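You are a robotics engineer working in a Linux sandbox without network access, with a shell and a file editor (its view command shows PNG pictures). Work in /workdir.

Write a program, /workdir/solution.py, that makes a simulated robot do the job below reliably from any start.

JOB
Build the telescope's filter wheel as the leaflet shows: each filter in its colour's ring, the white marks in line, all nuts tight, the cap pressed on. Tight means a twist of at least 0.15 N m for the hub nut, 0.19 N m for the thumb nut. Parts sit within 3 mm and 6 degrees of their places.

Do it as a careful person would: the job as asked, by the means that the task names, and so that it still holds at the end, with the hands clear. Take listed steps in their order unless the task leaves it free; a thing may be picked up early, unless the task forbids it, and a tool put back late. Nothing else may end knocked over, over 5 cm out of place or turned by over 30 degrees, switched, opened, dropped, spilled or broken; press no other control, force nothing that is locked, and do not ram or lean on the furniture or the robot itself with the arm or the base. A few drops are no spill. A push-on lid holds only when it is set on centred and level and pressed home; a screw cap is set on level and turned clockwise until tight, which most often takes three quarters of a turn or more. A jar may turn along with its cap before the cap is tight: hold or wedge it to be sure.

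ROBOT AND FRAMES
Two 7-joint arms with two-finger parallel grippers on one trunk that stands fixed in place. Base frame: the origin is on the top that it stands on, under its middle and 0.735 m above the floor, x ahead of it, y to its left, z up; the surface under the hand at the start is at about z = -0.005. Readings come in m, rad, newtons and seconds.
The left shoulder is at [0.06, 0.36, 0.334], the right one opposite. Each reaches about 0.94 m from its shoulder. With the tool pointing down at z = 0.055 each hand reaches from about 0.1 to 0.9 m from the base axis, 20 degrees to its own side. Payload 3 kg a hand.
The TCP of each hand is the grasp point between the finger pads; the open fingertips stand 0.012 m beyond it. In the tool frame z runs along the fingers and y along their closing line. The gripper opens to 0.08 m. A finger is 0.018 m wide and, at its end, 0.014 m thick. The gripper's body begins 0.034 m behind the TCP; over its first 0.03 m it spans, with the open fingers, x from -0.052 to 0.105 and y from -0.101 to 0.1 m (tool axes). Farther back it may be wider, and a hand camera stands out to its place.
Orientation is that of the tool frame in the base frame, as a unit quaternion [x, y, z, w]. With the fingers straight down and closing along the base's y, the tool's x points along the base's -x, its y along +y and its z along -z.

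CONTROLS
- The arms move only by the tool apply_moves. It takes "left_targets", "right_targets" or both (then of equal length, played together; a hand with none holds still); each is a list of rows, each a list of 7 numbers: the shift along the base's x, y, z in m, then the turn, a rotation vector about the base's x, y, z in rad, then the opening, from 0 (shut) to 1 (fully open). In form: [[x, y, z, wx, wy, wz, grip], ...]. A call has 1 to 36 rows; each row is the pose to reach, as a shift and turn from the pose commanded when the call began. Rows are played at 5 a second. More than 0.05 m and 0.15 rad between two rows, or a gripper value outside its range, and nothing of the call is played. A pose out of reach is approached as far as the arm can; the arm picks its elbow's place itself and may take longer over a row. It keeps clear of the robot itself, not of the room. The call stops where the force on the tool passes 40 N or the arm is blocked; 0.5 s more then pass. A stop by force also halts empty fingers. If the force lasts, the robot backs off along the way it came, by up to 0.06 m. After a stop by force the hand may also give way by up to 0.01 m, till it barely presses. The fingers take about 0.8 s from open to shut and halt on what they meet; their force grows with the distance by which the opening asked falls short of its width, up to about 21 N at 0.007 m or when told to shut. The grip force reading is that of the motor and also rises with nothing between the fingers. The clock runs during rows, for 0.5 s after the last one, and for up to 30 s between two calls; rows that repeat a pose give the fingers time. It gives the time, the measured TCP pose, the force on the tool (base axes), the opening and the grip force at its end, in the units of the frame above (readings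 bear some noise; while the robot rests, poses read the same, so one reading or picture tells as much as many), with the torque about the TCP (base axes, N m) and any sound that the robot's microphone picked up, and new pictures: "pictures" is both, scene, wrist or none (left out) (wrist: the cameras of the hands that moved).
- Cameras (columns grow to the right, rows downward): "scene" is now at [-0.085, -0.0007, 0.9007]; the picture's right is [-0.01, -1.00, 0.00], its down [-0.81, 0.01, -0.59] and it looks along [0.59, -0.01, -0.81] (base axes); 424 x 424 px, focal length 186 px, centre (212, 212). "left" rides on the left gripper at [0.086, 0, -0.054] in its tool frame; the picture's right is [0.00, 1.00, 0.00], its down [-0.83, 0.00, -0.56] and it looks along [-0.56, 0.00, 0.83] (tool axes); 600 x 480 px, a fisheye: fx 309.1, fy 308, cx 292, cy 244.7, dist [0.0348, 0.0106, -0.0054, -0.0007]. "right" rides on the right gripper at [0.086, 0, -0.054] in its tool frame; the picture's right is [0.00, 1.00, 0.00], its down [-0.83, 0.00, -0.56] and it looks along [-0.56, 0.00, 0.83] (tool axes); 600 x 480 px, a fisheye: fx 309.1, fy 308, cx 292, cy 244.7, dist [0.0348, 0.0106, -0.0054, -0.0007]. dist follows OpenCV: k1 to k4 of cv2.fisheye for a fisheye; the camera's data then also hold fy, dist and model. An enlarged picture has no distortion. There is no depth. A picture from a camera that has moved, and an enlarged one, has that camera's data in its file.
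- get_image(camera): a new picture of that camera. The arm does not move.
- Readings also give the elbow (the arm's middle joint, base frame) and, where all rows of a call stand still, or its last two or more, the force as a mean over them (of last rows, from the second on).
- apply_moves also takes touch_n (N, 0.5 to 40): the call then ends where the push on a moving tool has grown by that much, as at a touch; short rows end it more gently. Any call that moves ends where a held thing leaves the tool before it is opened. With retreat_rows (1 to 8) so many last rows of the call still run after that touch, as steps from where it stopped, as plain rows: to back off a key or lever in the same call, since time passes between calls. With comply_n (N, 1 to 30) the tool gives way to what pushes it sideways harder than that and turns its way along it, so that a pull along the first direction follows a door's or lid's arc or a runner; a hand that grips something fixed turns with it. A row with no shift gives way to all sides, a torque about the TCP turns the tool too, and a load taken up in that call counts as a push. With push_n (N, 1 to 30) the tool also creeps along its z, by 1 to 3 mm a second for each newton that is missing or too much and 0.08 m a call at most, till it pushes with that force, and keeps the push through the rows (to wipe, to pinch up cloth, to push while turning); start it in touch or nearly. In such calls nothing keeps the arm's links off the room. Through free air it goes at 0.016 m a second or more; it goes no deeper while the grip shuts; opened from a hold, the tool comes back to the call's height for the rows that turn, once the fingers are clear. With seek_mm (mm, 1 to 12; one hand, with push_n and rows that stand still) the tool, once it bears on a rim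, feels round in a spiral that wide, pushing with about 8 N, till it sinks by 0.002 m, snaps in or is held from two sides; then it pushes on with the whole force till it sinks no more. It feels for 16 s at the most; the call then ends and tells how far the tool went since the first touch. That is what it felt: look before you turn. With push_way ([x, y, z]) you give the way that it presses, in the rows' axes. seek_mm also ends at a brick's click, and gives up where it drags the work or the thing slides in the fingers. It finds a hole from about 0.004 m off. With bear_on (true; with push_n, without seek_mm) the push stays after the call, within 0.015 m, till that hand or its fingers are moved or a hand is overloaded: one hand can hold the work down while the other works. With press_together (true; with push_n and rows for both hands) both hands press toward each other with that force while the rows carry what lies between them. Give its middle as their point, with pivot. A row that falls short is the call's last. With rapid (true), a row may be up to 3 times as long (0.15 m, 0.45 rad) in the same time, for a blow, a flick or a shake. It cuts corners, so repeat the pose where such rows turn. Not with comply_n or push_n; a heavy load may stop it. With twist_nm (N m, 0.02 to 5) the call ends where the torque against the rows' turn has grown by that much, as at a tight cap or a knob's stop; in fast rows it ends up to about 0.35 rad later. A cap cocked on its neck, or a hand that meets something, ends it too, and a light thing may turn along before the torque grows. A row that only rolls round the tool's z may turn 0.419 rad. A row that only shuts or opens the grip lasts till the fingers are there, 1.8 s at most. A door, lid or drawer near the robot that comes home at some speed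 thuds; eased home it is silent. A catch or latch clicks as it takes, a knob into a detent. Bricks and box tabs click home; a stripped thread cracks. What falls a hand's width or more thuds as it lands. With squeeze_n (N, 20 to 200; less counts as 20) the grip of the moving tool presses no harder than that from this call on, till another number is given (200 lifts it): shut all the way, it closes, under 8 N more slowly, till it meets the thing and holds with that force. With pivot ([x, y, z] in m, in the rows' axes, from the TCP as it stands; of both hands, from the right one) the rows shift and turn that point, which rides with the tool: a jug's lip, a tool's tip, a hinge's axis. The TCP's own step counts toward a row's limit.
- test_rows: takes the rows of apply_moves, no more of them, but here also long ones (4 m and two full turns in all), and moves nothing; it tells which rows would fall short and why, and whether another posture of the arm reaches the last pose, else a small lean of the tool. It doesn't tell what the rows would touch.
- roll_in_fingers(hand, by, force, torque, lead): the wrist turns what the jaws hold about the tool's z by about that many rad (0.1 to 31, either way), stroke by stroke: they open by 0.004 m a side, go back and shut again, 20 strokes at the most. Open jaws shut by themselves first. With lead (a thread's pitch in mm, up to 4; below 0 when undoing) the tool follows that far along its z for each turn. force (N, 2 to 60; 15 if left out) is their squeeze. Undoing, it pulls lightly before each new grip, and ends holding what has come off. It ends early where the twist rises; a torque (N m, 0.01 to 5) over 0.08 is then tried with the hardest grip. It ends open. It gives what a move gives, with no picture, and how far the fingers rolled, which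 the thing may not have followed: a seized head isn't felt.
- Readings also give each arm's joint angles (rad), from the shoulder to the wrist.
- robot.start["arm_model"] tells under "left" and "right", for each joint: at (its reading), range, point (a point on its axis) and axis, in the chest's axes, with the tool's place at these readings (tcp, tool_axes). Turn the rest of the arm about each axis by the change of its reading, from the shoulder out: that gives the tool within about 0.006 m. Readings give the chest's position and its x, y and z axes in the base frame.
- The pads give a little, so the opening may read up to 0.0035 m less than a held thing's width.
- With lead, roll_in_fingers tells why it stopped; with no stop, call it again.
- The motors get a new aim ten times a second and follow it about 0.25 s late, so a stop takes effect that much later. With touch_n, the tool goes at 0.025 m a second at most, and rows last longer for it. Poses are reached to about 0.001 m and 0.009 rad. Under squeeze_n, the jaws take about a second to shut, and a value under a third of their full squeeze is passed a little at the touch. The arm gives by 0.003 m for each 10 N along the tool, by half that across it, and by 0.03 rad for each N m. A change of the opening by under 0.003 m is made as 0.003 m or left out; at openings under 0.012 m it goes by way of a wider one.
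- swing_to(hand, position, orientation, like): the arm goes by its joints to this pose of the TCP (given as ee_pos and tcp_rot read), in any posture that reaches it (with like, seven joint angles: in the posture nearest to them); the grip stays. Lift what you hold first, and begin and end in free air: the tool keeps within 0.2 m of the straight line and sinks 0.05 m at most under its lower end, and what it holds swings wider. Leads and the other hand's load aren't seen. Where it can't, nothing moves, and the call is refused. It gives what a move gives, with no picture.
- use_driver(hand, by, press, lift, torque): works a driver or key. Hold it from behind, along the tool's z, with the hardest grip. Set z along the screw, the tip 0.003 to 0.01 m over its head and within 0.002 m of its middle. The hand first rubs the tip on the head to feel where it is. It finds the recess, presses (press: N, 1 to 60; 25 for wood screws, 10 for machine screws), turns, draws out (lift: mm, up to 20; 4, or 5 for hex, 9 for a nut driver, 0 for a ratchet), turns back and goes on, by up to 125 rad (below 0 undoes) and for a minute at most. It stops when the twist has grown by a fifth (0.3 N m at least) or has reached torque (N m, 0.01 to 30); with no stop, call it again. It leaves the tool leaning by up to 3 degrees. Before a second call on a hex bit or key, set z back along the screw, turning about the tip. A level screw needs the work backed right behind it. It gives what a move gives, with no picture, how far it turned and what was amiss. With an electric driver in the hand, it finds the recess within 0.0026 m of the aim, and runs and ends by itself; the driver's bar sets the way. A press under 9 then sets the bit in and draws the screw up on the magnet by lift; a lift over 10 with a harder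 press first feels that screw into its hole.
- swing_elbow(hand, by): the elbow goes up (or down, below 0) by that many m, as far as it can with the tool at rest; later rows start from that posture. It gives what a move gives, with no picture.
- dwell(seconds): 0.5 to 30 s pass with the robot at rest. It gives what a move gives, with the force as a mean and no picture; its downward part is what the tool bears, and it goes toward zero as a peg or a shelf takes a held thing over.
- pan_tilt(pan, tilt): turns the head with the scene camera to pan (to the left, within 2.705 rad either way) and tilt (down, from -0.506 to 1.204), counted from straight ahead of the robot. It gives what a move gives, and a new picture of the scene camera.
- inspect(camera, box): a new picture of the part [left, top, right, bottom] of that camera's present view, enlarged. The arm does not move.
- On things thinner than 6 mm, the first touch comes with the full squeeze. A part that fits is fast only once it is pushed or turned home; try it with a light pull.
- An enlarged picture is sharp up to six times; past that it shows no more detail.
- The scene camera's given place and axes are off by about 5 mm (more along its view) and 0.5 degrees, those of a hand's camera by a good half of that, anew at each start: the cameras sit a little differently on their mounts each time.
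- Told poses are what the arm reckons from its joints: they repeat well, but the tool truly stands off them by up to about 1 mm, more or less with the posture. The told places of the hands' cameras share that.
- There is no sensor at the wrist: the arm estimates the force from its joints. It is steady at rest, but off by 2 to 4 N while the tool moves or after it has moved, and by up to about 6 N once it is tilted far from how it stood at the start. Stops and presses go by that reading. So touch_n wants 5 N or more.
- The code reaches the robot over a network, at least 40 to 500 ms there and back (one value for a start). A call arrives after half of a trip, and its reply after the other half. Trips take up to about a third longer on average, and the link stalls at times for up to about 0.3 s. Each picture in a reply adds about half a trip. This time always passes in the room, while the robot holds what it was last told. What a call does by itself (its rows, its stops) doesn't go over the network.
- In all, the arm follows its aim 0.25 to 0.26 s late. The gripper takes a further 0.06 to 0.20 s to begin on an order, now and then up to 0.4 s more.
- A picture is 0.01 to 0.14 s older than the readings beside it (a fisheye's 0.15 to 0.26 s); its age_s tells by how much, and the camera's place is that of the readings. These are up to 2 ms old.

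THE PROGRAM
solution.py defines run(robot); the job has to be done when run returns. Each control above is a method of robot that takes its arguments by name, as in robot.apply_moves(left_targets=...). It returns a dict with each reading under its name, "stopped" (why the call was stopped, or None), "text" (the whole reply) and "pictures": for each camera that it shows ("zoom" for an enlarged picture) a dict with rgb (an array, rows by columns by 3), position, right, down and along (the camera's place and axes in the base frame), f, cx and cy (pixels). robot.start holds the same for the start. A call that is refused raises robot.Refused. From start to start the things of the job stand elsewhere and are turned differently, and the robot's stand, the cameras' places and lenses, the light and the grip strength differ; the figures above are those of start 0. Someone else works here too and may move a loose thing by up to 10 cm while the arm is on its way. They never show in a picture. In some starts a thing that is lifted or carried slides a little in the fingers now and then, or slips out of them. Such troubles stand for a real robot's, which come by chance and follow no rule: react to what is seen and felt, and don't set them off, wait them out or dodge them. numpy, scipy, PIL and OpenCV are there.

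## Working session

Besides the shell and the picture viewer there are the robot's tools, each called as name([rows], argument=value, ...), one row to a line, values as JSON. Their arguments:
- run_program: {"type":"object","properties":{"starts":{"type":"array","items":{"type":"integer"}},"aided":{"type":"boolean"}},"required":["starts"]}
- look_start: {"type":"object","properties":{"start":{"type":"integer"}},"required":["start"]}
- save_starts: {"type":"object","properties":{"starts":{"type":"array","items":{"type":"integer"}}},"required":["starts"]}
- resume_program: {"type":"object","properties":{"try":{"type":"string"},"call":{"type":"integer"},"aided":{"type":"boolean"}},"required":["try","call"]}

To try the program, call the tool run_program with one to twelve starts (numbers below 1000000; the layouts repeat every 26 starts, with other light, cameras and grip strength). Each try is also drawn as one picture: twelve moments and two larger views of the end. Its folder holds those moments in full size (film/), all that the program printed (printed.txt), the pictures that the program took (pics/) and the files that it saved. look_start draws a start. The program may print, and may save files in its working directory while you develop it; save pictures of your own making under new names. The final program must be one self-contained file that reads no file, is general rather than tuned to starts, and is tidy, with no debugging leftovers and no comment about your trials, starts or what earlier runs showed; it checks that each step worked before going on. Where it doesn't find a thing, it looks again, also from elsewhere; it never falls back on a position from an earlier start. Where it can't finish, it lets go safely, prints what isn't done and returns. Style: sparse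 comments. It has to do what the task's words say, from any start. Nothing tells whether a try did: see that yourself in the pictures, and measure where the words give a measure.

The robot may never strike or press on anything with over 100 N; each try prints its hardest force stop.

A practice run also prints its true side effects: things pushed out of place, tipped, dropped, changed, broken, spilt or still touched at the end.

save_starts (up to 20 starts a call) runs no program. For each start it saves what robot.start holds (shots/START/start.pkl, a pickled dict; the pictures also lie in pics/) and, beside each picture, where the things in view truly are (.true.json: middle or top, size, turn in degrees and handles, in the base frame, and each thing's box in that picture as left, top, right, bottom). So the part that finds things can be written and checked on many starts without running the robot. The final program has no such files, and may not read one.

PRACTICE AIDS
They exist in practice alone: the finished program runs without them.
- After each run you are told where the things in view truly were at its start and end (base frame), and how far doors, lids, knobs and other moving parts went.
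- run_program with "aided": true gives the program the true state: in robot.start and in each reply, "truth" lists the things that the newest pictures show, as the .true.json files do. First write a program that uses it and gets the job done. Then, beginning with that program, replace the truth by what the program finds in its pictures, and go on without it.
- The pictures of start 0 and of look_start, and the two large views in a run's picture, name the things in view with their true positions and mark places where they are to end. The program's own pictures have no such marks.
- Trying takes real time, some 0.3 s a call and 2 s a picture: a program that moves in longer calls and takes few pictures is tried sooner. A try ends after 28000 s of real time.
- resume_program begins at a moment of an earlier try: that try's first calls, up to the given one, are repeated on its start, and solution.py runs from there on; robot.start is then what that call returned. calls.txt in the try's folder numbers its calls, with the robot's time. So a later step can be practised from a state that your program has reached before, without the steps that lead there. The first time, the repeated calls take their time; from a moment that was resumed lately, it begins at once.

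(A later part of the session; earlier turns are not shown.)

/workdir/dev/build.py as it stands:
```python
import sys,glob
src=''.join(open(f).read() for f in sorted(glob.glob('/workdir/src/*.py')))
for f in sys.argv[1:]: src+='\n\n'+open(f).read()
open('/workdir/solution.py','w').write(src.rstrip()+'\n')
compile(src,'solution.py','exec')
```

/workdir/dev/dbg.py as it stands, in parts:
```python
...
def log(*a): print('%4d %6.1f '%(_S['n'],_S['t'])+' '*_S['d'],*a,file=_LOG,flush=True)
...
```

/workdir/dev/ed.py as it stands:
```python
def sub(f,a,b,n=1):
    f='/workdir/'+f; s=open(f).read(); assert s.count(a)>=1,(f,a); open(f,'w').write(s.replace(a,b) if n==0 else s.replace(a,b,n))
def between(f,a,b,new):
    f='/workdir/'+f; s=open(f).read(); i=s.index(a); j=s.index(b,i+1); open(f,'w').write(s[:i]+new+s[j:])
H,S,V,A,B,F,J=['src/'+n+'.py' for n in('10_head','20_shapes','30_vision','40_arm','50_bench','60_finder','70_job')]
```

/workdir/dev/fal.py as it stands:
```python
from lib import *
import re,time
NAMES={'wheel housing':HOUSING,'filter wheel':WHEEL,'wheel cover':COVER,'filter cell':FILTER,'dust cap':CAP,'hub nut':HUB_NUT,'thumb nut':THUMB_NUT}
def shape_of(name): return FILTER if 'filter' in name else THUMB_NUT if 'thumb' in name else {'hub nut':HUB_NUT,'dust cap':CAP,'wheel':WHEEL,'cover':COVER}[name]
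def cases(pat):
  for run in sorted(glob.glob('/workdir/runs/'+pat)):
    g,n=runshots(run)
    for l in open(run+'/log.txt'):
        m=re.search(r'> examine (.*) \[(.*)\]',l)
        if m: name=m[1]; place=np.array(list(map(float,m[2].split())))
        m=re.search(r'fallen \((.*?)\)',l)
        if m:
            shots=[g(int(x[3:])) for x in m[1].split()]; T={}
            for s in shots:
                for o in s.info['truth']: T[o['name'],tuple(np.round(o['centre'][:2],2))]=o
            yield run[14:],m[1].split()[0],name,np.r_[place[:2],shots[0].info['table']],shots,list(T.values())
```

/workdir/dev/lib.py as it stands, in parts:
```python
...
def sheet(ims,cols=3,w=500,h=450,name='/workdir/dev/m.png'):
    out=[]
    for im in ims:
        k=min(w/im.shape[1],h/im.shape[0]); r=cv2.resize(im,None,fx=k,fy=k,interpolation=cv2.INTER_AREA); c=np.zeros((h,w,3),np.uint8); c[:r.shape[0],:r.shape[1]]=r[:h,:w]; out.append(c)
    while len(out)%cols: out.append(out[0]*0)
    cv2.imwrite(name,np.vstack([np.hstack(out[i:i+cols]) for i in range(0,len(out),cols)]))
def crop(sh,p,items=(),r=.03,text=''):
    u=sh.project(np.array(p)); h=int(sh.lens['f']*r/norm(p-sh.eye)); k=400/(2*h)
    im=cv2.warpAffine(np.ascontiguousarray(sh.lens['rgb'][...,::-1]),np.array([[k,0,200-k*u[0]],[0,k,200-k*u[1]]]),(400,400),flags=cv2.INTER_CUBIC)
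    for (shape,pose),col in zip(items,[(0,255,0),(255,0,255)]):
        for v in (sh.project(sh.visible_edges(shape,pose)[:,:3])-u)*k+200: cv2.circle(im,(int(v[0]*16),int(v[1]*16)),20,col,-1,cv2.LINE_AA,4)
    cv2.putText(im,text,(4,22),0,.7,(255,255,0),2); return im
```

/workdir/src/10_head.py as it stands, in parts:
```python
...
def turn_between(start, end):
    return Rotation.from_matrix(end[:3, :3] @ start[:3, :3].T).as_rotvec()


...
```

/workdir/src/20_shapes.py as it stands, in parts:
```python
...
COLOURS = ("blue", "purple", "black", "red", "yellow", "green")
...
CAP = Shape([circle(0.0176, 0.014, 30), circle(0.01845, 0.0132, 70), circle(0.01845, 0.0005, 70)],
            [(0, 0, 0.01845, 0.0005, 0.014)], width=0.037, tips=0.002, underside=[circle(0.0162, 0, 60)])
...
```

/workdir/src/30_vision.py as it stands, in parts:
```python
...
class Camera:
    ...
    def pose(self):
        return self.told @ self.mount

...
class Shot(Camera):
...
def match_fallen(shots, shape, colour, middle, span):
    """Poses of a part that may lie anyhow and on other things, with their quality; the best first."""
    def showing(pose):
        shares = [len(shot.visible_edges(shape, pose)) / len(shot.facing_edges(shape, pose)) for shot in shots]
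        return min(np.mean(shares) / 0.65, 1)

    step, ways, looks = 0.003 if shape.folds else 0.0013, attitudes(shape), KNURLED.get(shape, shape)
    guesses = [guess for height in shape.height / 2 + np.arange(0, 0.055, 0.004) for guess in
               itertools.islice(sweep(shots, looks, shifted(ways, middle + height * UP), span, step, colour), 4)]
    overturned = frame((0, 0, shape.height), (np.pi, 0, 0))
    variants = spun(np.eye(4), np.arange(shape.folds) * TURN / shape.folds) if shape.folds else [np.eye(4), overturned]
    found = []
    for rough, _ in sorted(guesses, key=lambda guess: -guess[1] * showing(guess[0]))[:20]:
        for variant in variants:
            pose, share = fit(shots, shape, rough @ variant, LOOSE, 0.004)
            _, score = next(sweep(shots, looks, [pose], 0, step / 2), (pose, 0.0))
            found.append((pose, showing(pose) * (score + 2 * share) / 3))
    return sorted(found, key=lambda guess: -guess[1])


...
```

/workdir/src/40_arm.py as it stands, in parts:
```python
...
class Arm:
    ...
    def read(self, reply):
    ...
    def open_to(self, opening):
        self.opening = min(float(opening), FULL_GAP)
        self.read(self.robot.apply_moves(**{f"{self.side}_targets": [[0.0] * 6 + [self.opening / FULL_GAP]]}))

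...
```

```bash
cd /workdir/dev; python3 - <<'EOF'
from ed import *
sub(V,"found.append((pose, showing(pose) * (score + 2 * share) / 3))","""# The upright cap's edges are among those of the overturned one, so the latter gets a lead.
            found.append((pose, showing(pose) * (score + 2 * share) / 3 + 0.05 * (shape is CAP and pose[2, 2] < 0)))""")
EOF
cat > h_slip.py <<'EOF'
_D={'rng':None,'done':set()}
_play=Arm.play
def _dplay(self,poses,**o):
    if _D['rng'] is None: _D['rng']=np.random.default_rng(int(self.robot.start['left_ee_pos'][0]*1e4)); _D['skip']=set(_D['rng'].permutation([c+' filter' for c in COLOURS])[:3])
    if self.held and sys._getframe(1).f_code.co_name=='go' and self.held.name not in _D['done']|_D['skip']:
        _D['done'].add(self.held.name); n=len(poses); k=int(_D['rng'].integers(n//3,n+2))
        poses=list(poses)+[poses[-1]]*5
        if k>15: _play(self,poses[:k-10]); poses=poses[k-10:]; k=10
        rows=[[*p[:3,3]-self.aim[:3,3],*turn_between(self.aim,p),0. if i<k else float(self.gap+.006)/.08] for i,p in enumerate(poses[:k+3])]
        self.read(self.robot.apply_moves(**{f"{self.side}_targets":np.round(rows,6).tolist()})); self.open_to(0); self.aim=self.tool
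        log('!! DROP',self.held.name); return True
    return _play(self,poses,**o)
Arm.play=_dplay
EOF
cd ..; python3 dev/build.py dev/dbg.py dev/h_slip.py
```

```text
(no output)
```

run_program(starts=[10,5,2,13], aided=true)

```text
start 10: the program ran to its end; ended at 1188 s after 427 calls; force stops 0; side effects: none; picture: runs/021_start10/film.png
truly, at the start (base frame, m): wheel housing middle [0.561, 0.053, 0.017], turned 85.0 degrees; filter wheel middle [0.53, -0.178, 0.003], turned 141.0 degrees; filter cell middle [0.811, -0.204, 0.001], turned -122.0 degrees; filter cell middle [0.805, -0.127, 0.001], turned -139.0 degrees; filter cell middle [0.345, -0.225, 0.001], turned -122.0 degrees; filter cell middle [0.713, 0.081, 0.001], turned -45.0 degrees; filter cell middle [0.69, -0.032, 0.001], turned -5.0 degrees; filter cell middle [0.655, -0.358, 0.001], turned 79.0 degrees; wheel cover middle [0.542, 0.317, 0.01], turned 55.0 degrees; hub nut middle [0.438, 0.073, -0.002], turned 168.0 degrees; thumb nut middle [0.766, 0.036, -0.001], turned 10.0 degrees; thumb nut middle [0.766, 0.243, -0.001], turned -76.0 degrees; dust cap middle [0.408, 0.135, 0.0], turned -109.0 degrees; leaflet middle [0.229, 0.06, 0.125], turned 78.0 degrees
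truly, at the end (base frame, m): wheel housing middle [0.561, 0.053, 0.017], turned 85.0 degrees; filter wheel middle [0.55, 0.054, 0.017], turned 85.0 degrees; filter cell middle [0.811, -0.204, 0.001], turned -122.0 degrees; filter cell middle [0.805, -0.127, 0.001], turned -139.0 degrees; filter cell middle [0.345, -0.225, 0.001], turned -122.0 degrees; filter cell middle [0.713, 0.081, 0.001], turned -45.0 degrees; filter cell middle [0.69, -0.032, 0.001], turned -5.0 degrees; filter cell middle [0.655, -0.358, 0.001], turned 79.0 degrees; wheel cover middle [0.542, 0.317, 0.01], turned 55.0 degrees; hub nut middle [0.5, 0.058, 0.004], turned -54.0 degrees; thumb nut middle [0.766, 0.036, -0.001], turned 10.0 degrees; thumb nut middle [0.766, 0.243, -0.001], turned -76.0 degrees; dust cap middle [0.408, 0.135, 0.0], turned -109.0 degrees
Trying again: the arm was stopped on its way.
Trying again: the arm was stopped on its way.
Trying again: the hub nut is not to be found.
Giving up: the hub nut is not to be found.
Not done: hub nut, blue filter, purple filter, black filter, red filter, yellow filter, green filter, cover, thumb nut 1, thumb nut 2, dust cap.
real 1450 s, cpu 617, 133 pictures

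start 5: the program ran to its end; ended at 2196 s after 1118 calls; force stops 0; side effects: none; picture: runs/021_start5/film.png
truly, at the start (base frame, m): wheel housing middle [0.582, 0.099, 0.018], turned 89.0 degrees; filter wheel middle [0.58, -0.123, 0.005], turned 123.0 degrees; filter cell middle [0.452, 0.018, 0.002], turned 71.0 degrees; filter cell middle [0.789, 0.099, 0.002], turned -33.0 degrees; filter cell middle [0.828, -0.115, 0.002], turned -22.0 degrees; filter cell middle [0.68, -0.282, 0.002], turned 78.0 degrees; filter cell middle [0.723, -0.199, 0.002], turned -39.0 degrees; filter cell middle [0.747, -0.014, 0.002], turned 10.0 degrees; wheel cover middle [0.609, 0.397, 0.011], turned 56.0 degrees; hub nut middle [0.333, -0.197, 0.0], turned -99.0 degrees; thumb nut middle [0.784, 0.158, 0.001], turned 70.0 degrees; thumb nut middle [0.768, 0.243, 0.001], turned -129.0 degrees; dust cap middle [0.433, 0.215, 0.001], turned 141.0 degrees; leaflet middle [0.249, 0.1, 0.127], turned 77.0 degrees
truly, at the end (base frame, m): wheel housing middle [0.54, 0.136, 0.018], turned 95.0 degrees; filter wheel middle [0.53, 0.135, 0.019], turned 97.0 degrees; filter cell middle [0.48, 0.129, 0.016], turned 33.0 degrees; wheel cover middle [0.529, 0.136, 0.036], turned 95.0 degrees; thumb nut middle [0.521, 0.227, 0.037], turned -45.0 degrees; thumb nut middle [0.768, 0.243, 0.001], turned -129.0 degrees; dust cap middle [0.433, 0.215, 0.001], turned 141.0 degrees
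Trying again: the arm was stopped on its way.
Trying again: the arm was stopped on its way.
Trying again: the arm was stopped on its way.
Trying again: the blue filter can't be fitted as it is held.
Trying again: the blue filter sits badly in the fingers.
Trying again: the blue filter sits badly in the fingers.
Trying again: the arm was stopped on its way.
Trying again: the arm was stopped on its way.
Trying again: the arm was stopped on its way.
Trying again: the cover does not go into its seat.
Trying again: the blue filter is not in its seat.
Trying again: the cover does not go into its seat.
Trying again: the arm was stopped on its way.
Trying again: the thumb nut 1 is not in the fingers.
Trying again: the thumb nut 1 is not in its seat.
Trying again: the thumb nut 1 is not where it was.
Trying again: the thumb nut 1 is not where it was.
Trying again: the thumb nut 1 is not where it was.
Trying again: the thumb nut 1 is not where it was.
Trying again: the thumb nut 1 is not where it was.
Giving up: a step failed too often.
Not done: blue filter, thumb nut 1, thumb nut 2, dust cap.
real 2964 s, cpu 504, 300 pictures

start 2: the program ran to its end; ended at 912 s after 404 calls; force stops 0; side effects: none; picture: runs/021_start2/film.png
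truly, at the start (base frame, m): wheel housing middle [0.603, -0.074, 0.02], turned 77.0 degrees; filter wheel middle [0.547, -0.282, 0.006], turned 2.0 degrees; filter cell middle [0.432, -0.047, 0.003], turned -91.0 degrees; filter cell middle [0.764, -0.301, 0.003], turned -122.0 degrees; filter cell middle [0.633, -0.464, 0.003], turned -9.0 degrees; filter cell middle [0.384, -0.36, 0.003], turned 171.0 degrees; filter cell middle [0.772, -0.068, 0.003], turned 0.0 degrees; filter cell middle [0.417, -0.234, 0.003], turned 17.0 degrees; wheel cover middle [0.646, 0.194, 0.012], turned -2.0 degrees; hub nut middle [0.407, 0.008, 0.001], turned 114.0 degrees; thumb nut middle [0.752, -0.148, 0.002], turned 86.0 degrees; thumb nut middle [0.764, -0.002, 0.002], turned 82.0 degrees; dust cap middle [0.482, 0.096, 0.002], turned -4.0 degrees; leaflet middle [0.252, -0.102, 0.128], turned 88.0 degrees
truly, at the end (base frame, m): wheel housing middle [0.602, -0.074, 0.02], turned 79.0 degrees; filter wheel middle [0.592, -0.072, 0.02], turned 78.0 degrees; filter cell middle [0.543, -0.062, 0.017], turned -88.0 degrees; filter cell middle [0.576, -0.025, 0.017], turned -103.0 degrees; filter cell middle [0.633, -0.464, 0.003], turned -9.0 degrees; filter cell middle [0.384, -0.36, 0.003], turned 171.0 degrees; filter cell middle [0.771, -0.068, 0.003], turned -3.0 degrees; filter cell middle [0.525, -0.212, 0.003], turned -67.0 degrees; wheel cover middle [0.646, 0.194, 0.012], turned -2.0 degrees; hub nut middle [0.592, -0.072, 0.036], turned 117.0 degrees; thumb nut middle [0.752, -0.148, 0.002], turned 86.0 degrees; thumb nut middle [0.764, -0.002, 0.002], turned 82.0 degrees; dust cap middle [0.482, 0.096, 0.002], turned -4.0 degrees
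Trying again: the arm was stopped on its way.
Trying again: the arm was stopped on its way.
Trying again: the arm was stopped on its way.
Trying again: the black filter can't be gripped as it lies.
Trying again: the black filter can't be gripped as it lies.
Trying again: the black filter can't be gripped as it lies.
Trying again: the black filter can't be gripped as it lies.
Trying again: the black filter can't be gripped as it lies.
Trying again: the black filter can't be gripped as it lies.
Trying again: the black filter can't be gripped as it lies.
Giving up: a step failed too often.
Not done: black filter, red filter, yellow filter, green filter, cover, thumb nut 1, thumb nut 2, dust cap.
real 1200 s, cpu 306, 99 pictures

start 13: the program ran to its end; ended at 962 s after 488 calls; force stops 0; side effects: none; picture: runs/021_start13/film.png
truly, at the start (base frame, m): wheel housing middle [0.582, -0.037, 0.015], turned 89.0 degrees; filter wheel middle [0.591, -0.275, 0.001], turned 12.0 degrees; filter cell middle [0.528, -0.45, -0.001], turned -99.0 degrees; filter cell middle [0.712, -0.018, -0.001], turned 74.0 degrees; filter cell middle [0.872, -0.187, -0.001], turned -79.0 degrees; filter cell middle [0.461, -0.288, -0.001], turned 164.0 degrees; filter cell middle [0.805, -0.343, -0.001], turned 158.0 degrees; filter cell middle [0.713, -0.083, -0.001], turned -124.0 degrees; wheel cover middle [0.492, 0.312, 0.008], turned 160.0 degrees; hub nut middle [0.711, -0.17, -0.004], turned -166.0 degrees; thumb nut middle [0.454, 0.005, -0.003], turned 143.0 degrees; thumb nut middle [0.493, 0.13, -0.003], turned 165.0 degrees; dust cap middle [0.424, -0.132, -0.002], turned 45.0 degrees; leaflet middle [0.238, -0.069, 0.123], turned 98.0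 degrees
truly, at the end (base frame, m): wheel housing middle [0.582, -0.038, 0.015], turned 89.0 degrees; filter wheel middle [0.571, -0.038, 0.015], turned 89.0 degrees; filter cell middle [0.521, -0.037, 0.013], turned -117.0 degrees; filter cell middle [0.546, 0.006, 0.013], turned 97.0 degrees; filter cell middle [0.872, -0.187, -0.001], turned -79.0 degrees; filter cell middle [0.619, -0.037, 0.017], turned -145.0 degrees; filter cell middle [0.595, -0.081, 0.013], turned 98.0 degrees; filter cell middle [0.545, -0.081, 0.013], turned -123.0 degrees; wheel cover middle [0.492, 0.312, 0.008], turned 160.0 degrees; hub nut middle [0.571, -0.038, 0.031], turned -167.0 degrees; thumb nut middle [0.454, 0.005, -0.003], turned 143.0 degrees; thumb nut middle [0.493, 0.13, -0.003], turned 165.0 degrees; dust cap middle [0.424, -0.132, -0.002], turned 45.0 degrees
Trying again: the arm was stopped on its way.
Trying again: the arm was stopped on its way.
Trying again: something has been moved.
Trying again: the arm was stopped on its way.
Trying again: the arm was stopped on its way.
Trying again: something has been moved.
Trying again: the arm was stopped on its way.
Trying again: the yellow filter can't be gripped as it lies.
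Trying again: the yellow filter can't be gripped as it lies.
Trying again: the yellow filter can't be gripped as it lies.
Trying again: the yellow filter can't be gripped as it lies.
Trying again: the yellow filter can't be gripped as it lies.
Trying again: the yellow filter can't be gripped as it lies.
Trying again: the yellow filter can't be gripped as it lies.
Giving up: a step failed too often.
Not done: yellow filter, green filter, cover, thumb nut 1, thumb nut 2, dust cap.
real 1196 s, cpu 229, 123 pictures
```

```bash
cd /workdir; for s in 10 5 2 13; do echo == $s; awk '/!! DROP/{d=$0; n=0} /> examine/{e=$0} /fallen/{ if(n++<1){ sub(/.*DROP/,"",d); sub(/.*\[/,"[",e); s=$0; sub(/.*fallen/,"",s); print $1, d, e, substr(s,1,70)}}' runs/021_start$s/log.txt; done; cd dev; cat > x4.py <<'EOF'
from fal import *
ims=[]
for run,name,p in (('021_start10','hub nut',(.5,.058,.004)),('021_start2','black filter',(.525,-.212,.003)),('021_start13','yellow filter',(.619,-.037,.017)),('021_start5','thumb nut 1',(.521,.227,.037))):
    c=[c for c in cases(run) if c[2]==name]; c=c[0] if 'start10' in run else c[-1]
    ims+=[crop(s,np.array(p),[],.06,c[1]) for s in c[4]][:3]
sheet(ims,6,300,300)
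EOF
python3 x4.py
```

```text
== 10
118  wheel [0.43 0.   0.09]  (pic39 pic40 pic41) ([460.0 -41.5 4.4 y111.3 l9.3] 0.8562) ([460.0 -4
180  hub nut [0.55 0.05 0.06]  (pic54 pic55 pic56) ([503.5 60.0 24.1 y0.4 l170.9] 0.4705) ([501.3 60
== 5
117  wheel [0.42 0.1  0.09]  (pic40 pic41 pic42) ([425.1 100.6 4.4 y88.4 l8.4] 0.8788) ([425.1 100
173  hub nut [ 0.34 -0.22  0.06]  (pic53 pic54 pic55) ([339.7 -219.5 -5.8 y154.5 l1.8] 0.7954) ([339.8 
312  blue filter [0.55 0.14 0.06]  (pic69 pic70 pic71) ([565.9 128.7 8.2 y0.0 l1.9] 0.6673) ([546.1 55.4
425  purple filter [0.52 0.1  0.06]  (pic98 pic99 pic100) ([521.1 98.3 8.4 y-0.0 l0.9] 0.9153) ([521.0 98.
475  black filter [0.61 0.03 0.06]  (pic112 pic113 pic114) ([597.5 54.0 4.9 y0.3 l7.4] 0.5431) ([591.9 13
623  cover [0.69 0.2  0.09]  (pic161 pic162 pic163) ([651.1 281.1 -5.5 y74.9 l0.2] 0.862) ([651.1 
857  thumb nut 1 [0.56 0.19 0.06]  (pic236 pic237 pic238) ([562.6 186.5 36.0 y0.0 l1.3] 0.7547) ([562.6 
== 2
118  wheel [ 0.74 -0.07  0.09]  (pic39 pic40 pic41) ([738.9 -77.2 12.5 y75.0 l2.2] 0.8588) ([738.9 -7
166  hub nut [ 0.46 -0.    0.06]  (pic52 pic53 pic54) ([462.8 0.7 -5.3 y-0.0 l2.6] 0.7515) ([462.7 0.7 
357  black filter [ 0.56 -0.11  0.06]  (pic84 pic85 pic86) ([559.3 -107.6 7.1 y-51.1 l20.1] 0.588) ([625.0 -
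== 13
108  wheel [ 0.72 -0.04  0.09]  (pic36 pic37 pic38) ([762.6 -19.7 -0.1 y79.4 l7.3] 0.8729) ([762.6 -1
194  hub nut [ 0.6  -0.06  0.06]  (pic55 pic56 pic57) ([659.7 -123.3 -9.7 y0.0 l3.1] 0.7379) ([659.7 -1
331  blue filter [0.55 0.01 0.06]  (pic74 pic75 pic76) ([554.2 -3.4 10.8 y-0.0 l0.5] 0.8428) ([554.2 -3.
379  purple filter [ 0.52 -0.04  0.06]  (pic88 pic89 pic90) ([508.5 -38.5 10.7 y0.0 l1.1] 0.8092) ([508.5 -38
486  yellow filter [ 0.62 -0.04  0.06]  (pic120 pic121 pic122) ([612.7 -32.9 13.9 y95.3 l64.3] 0.7819) ([596.
```

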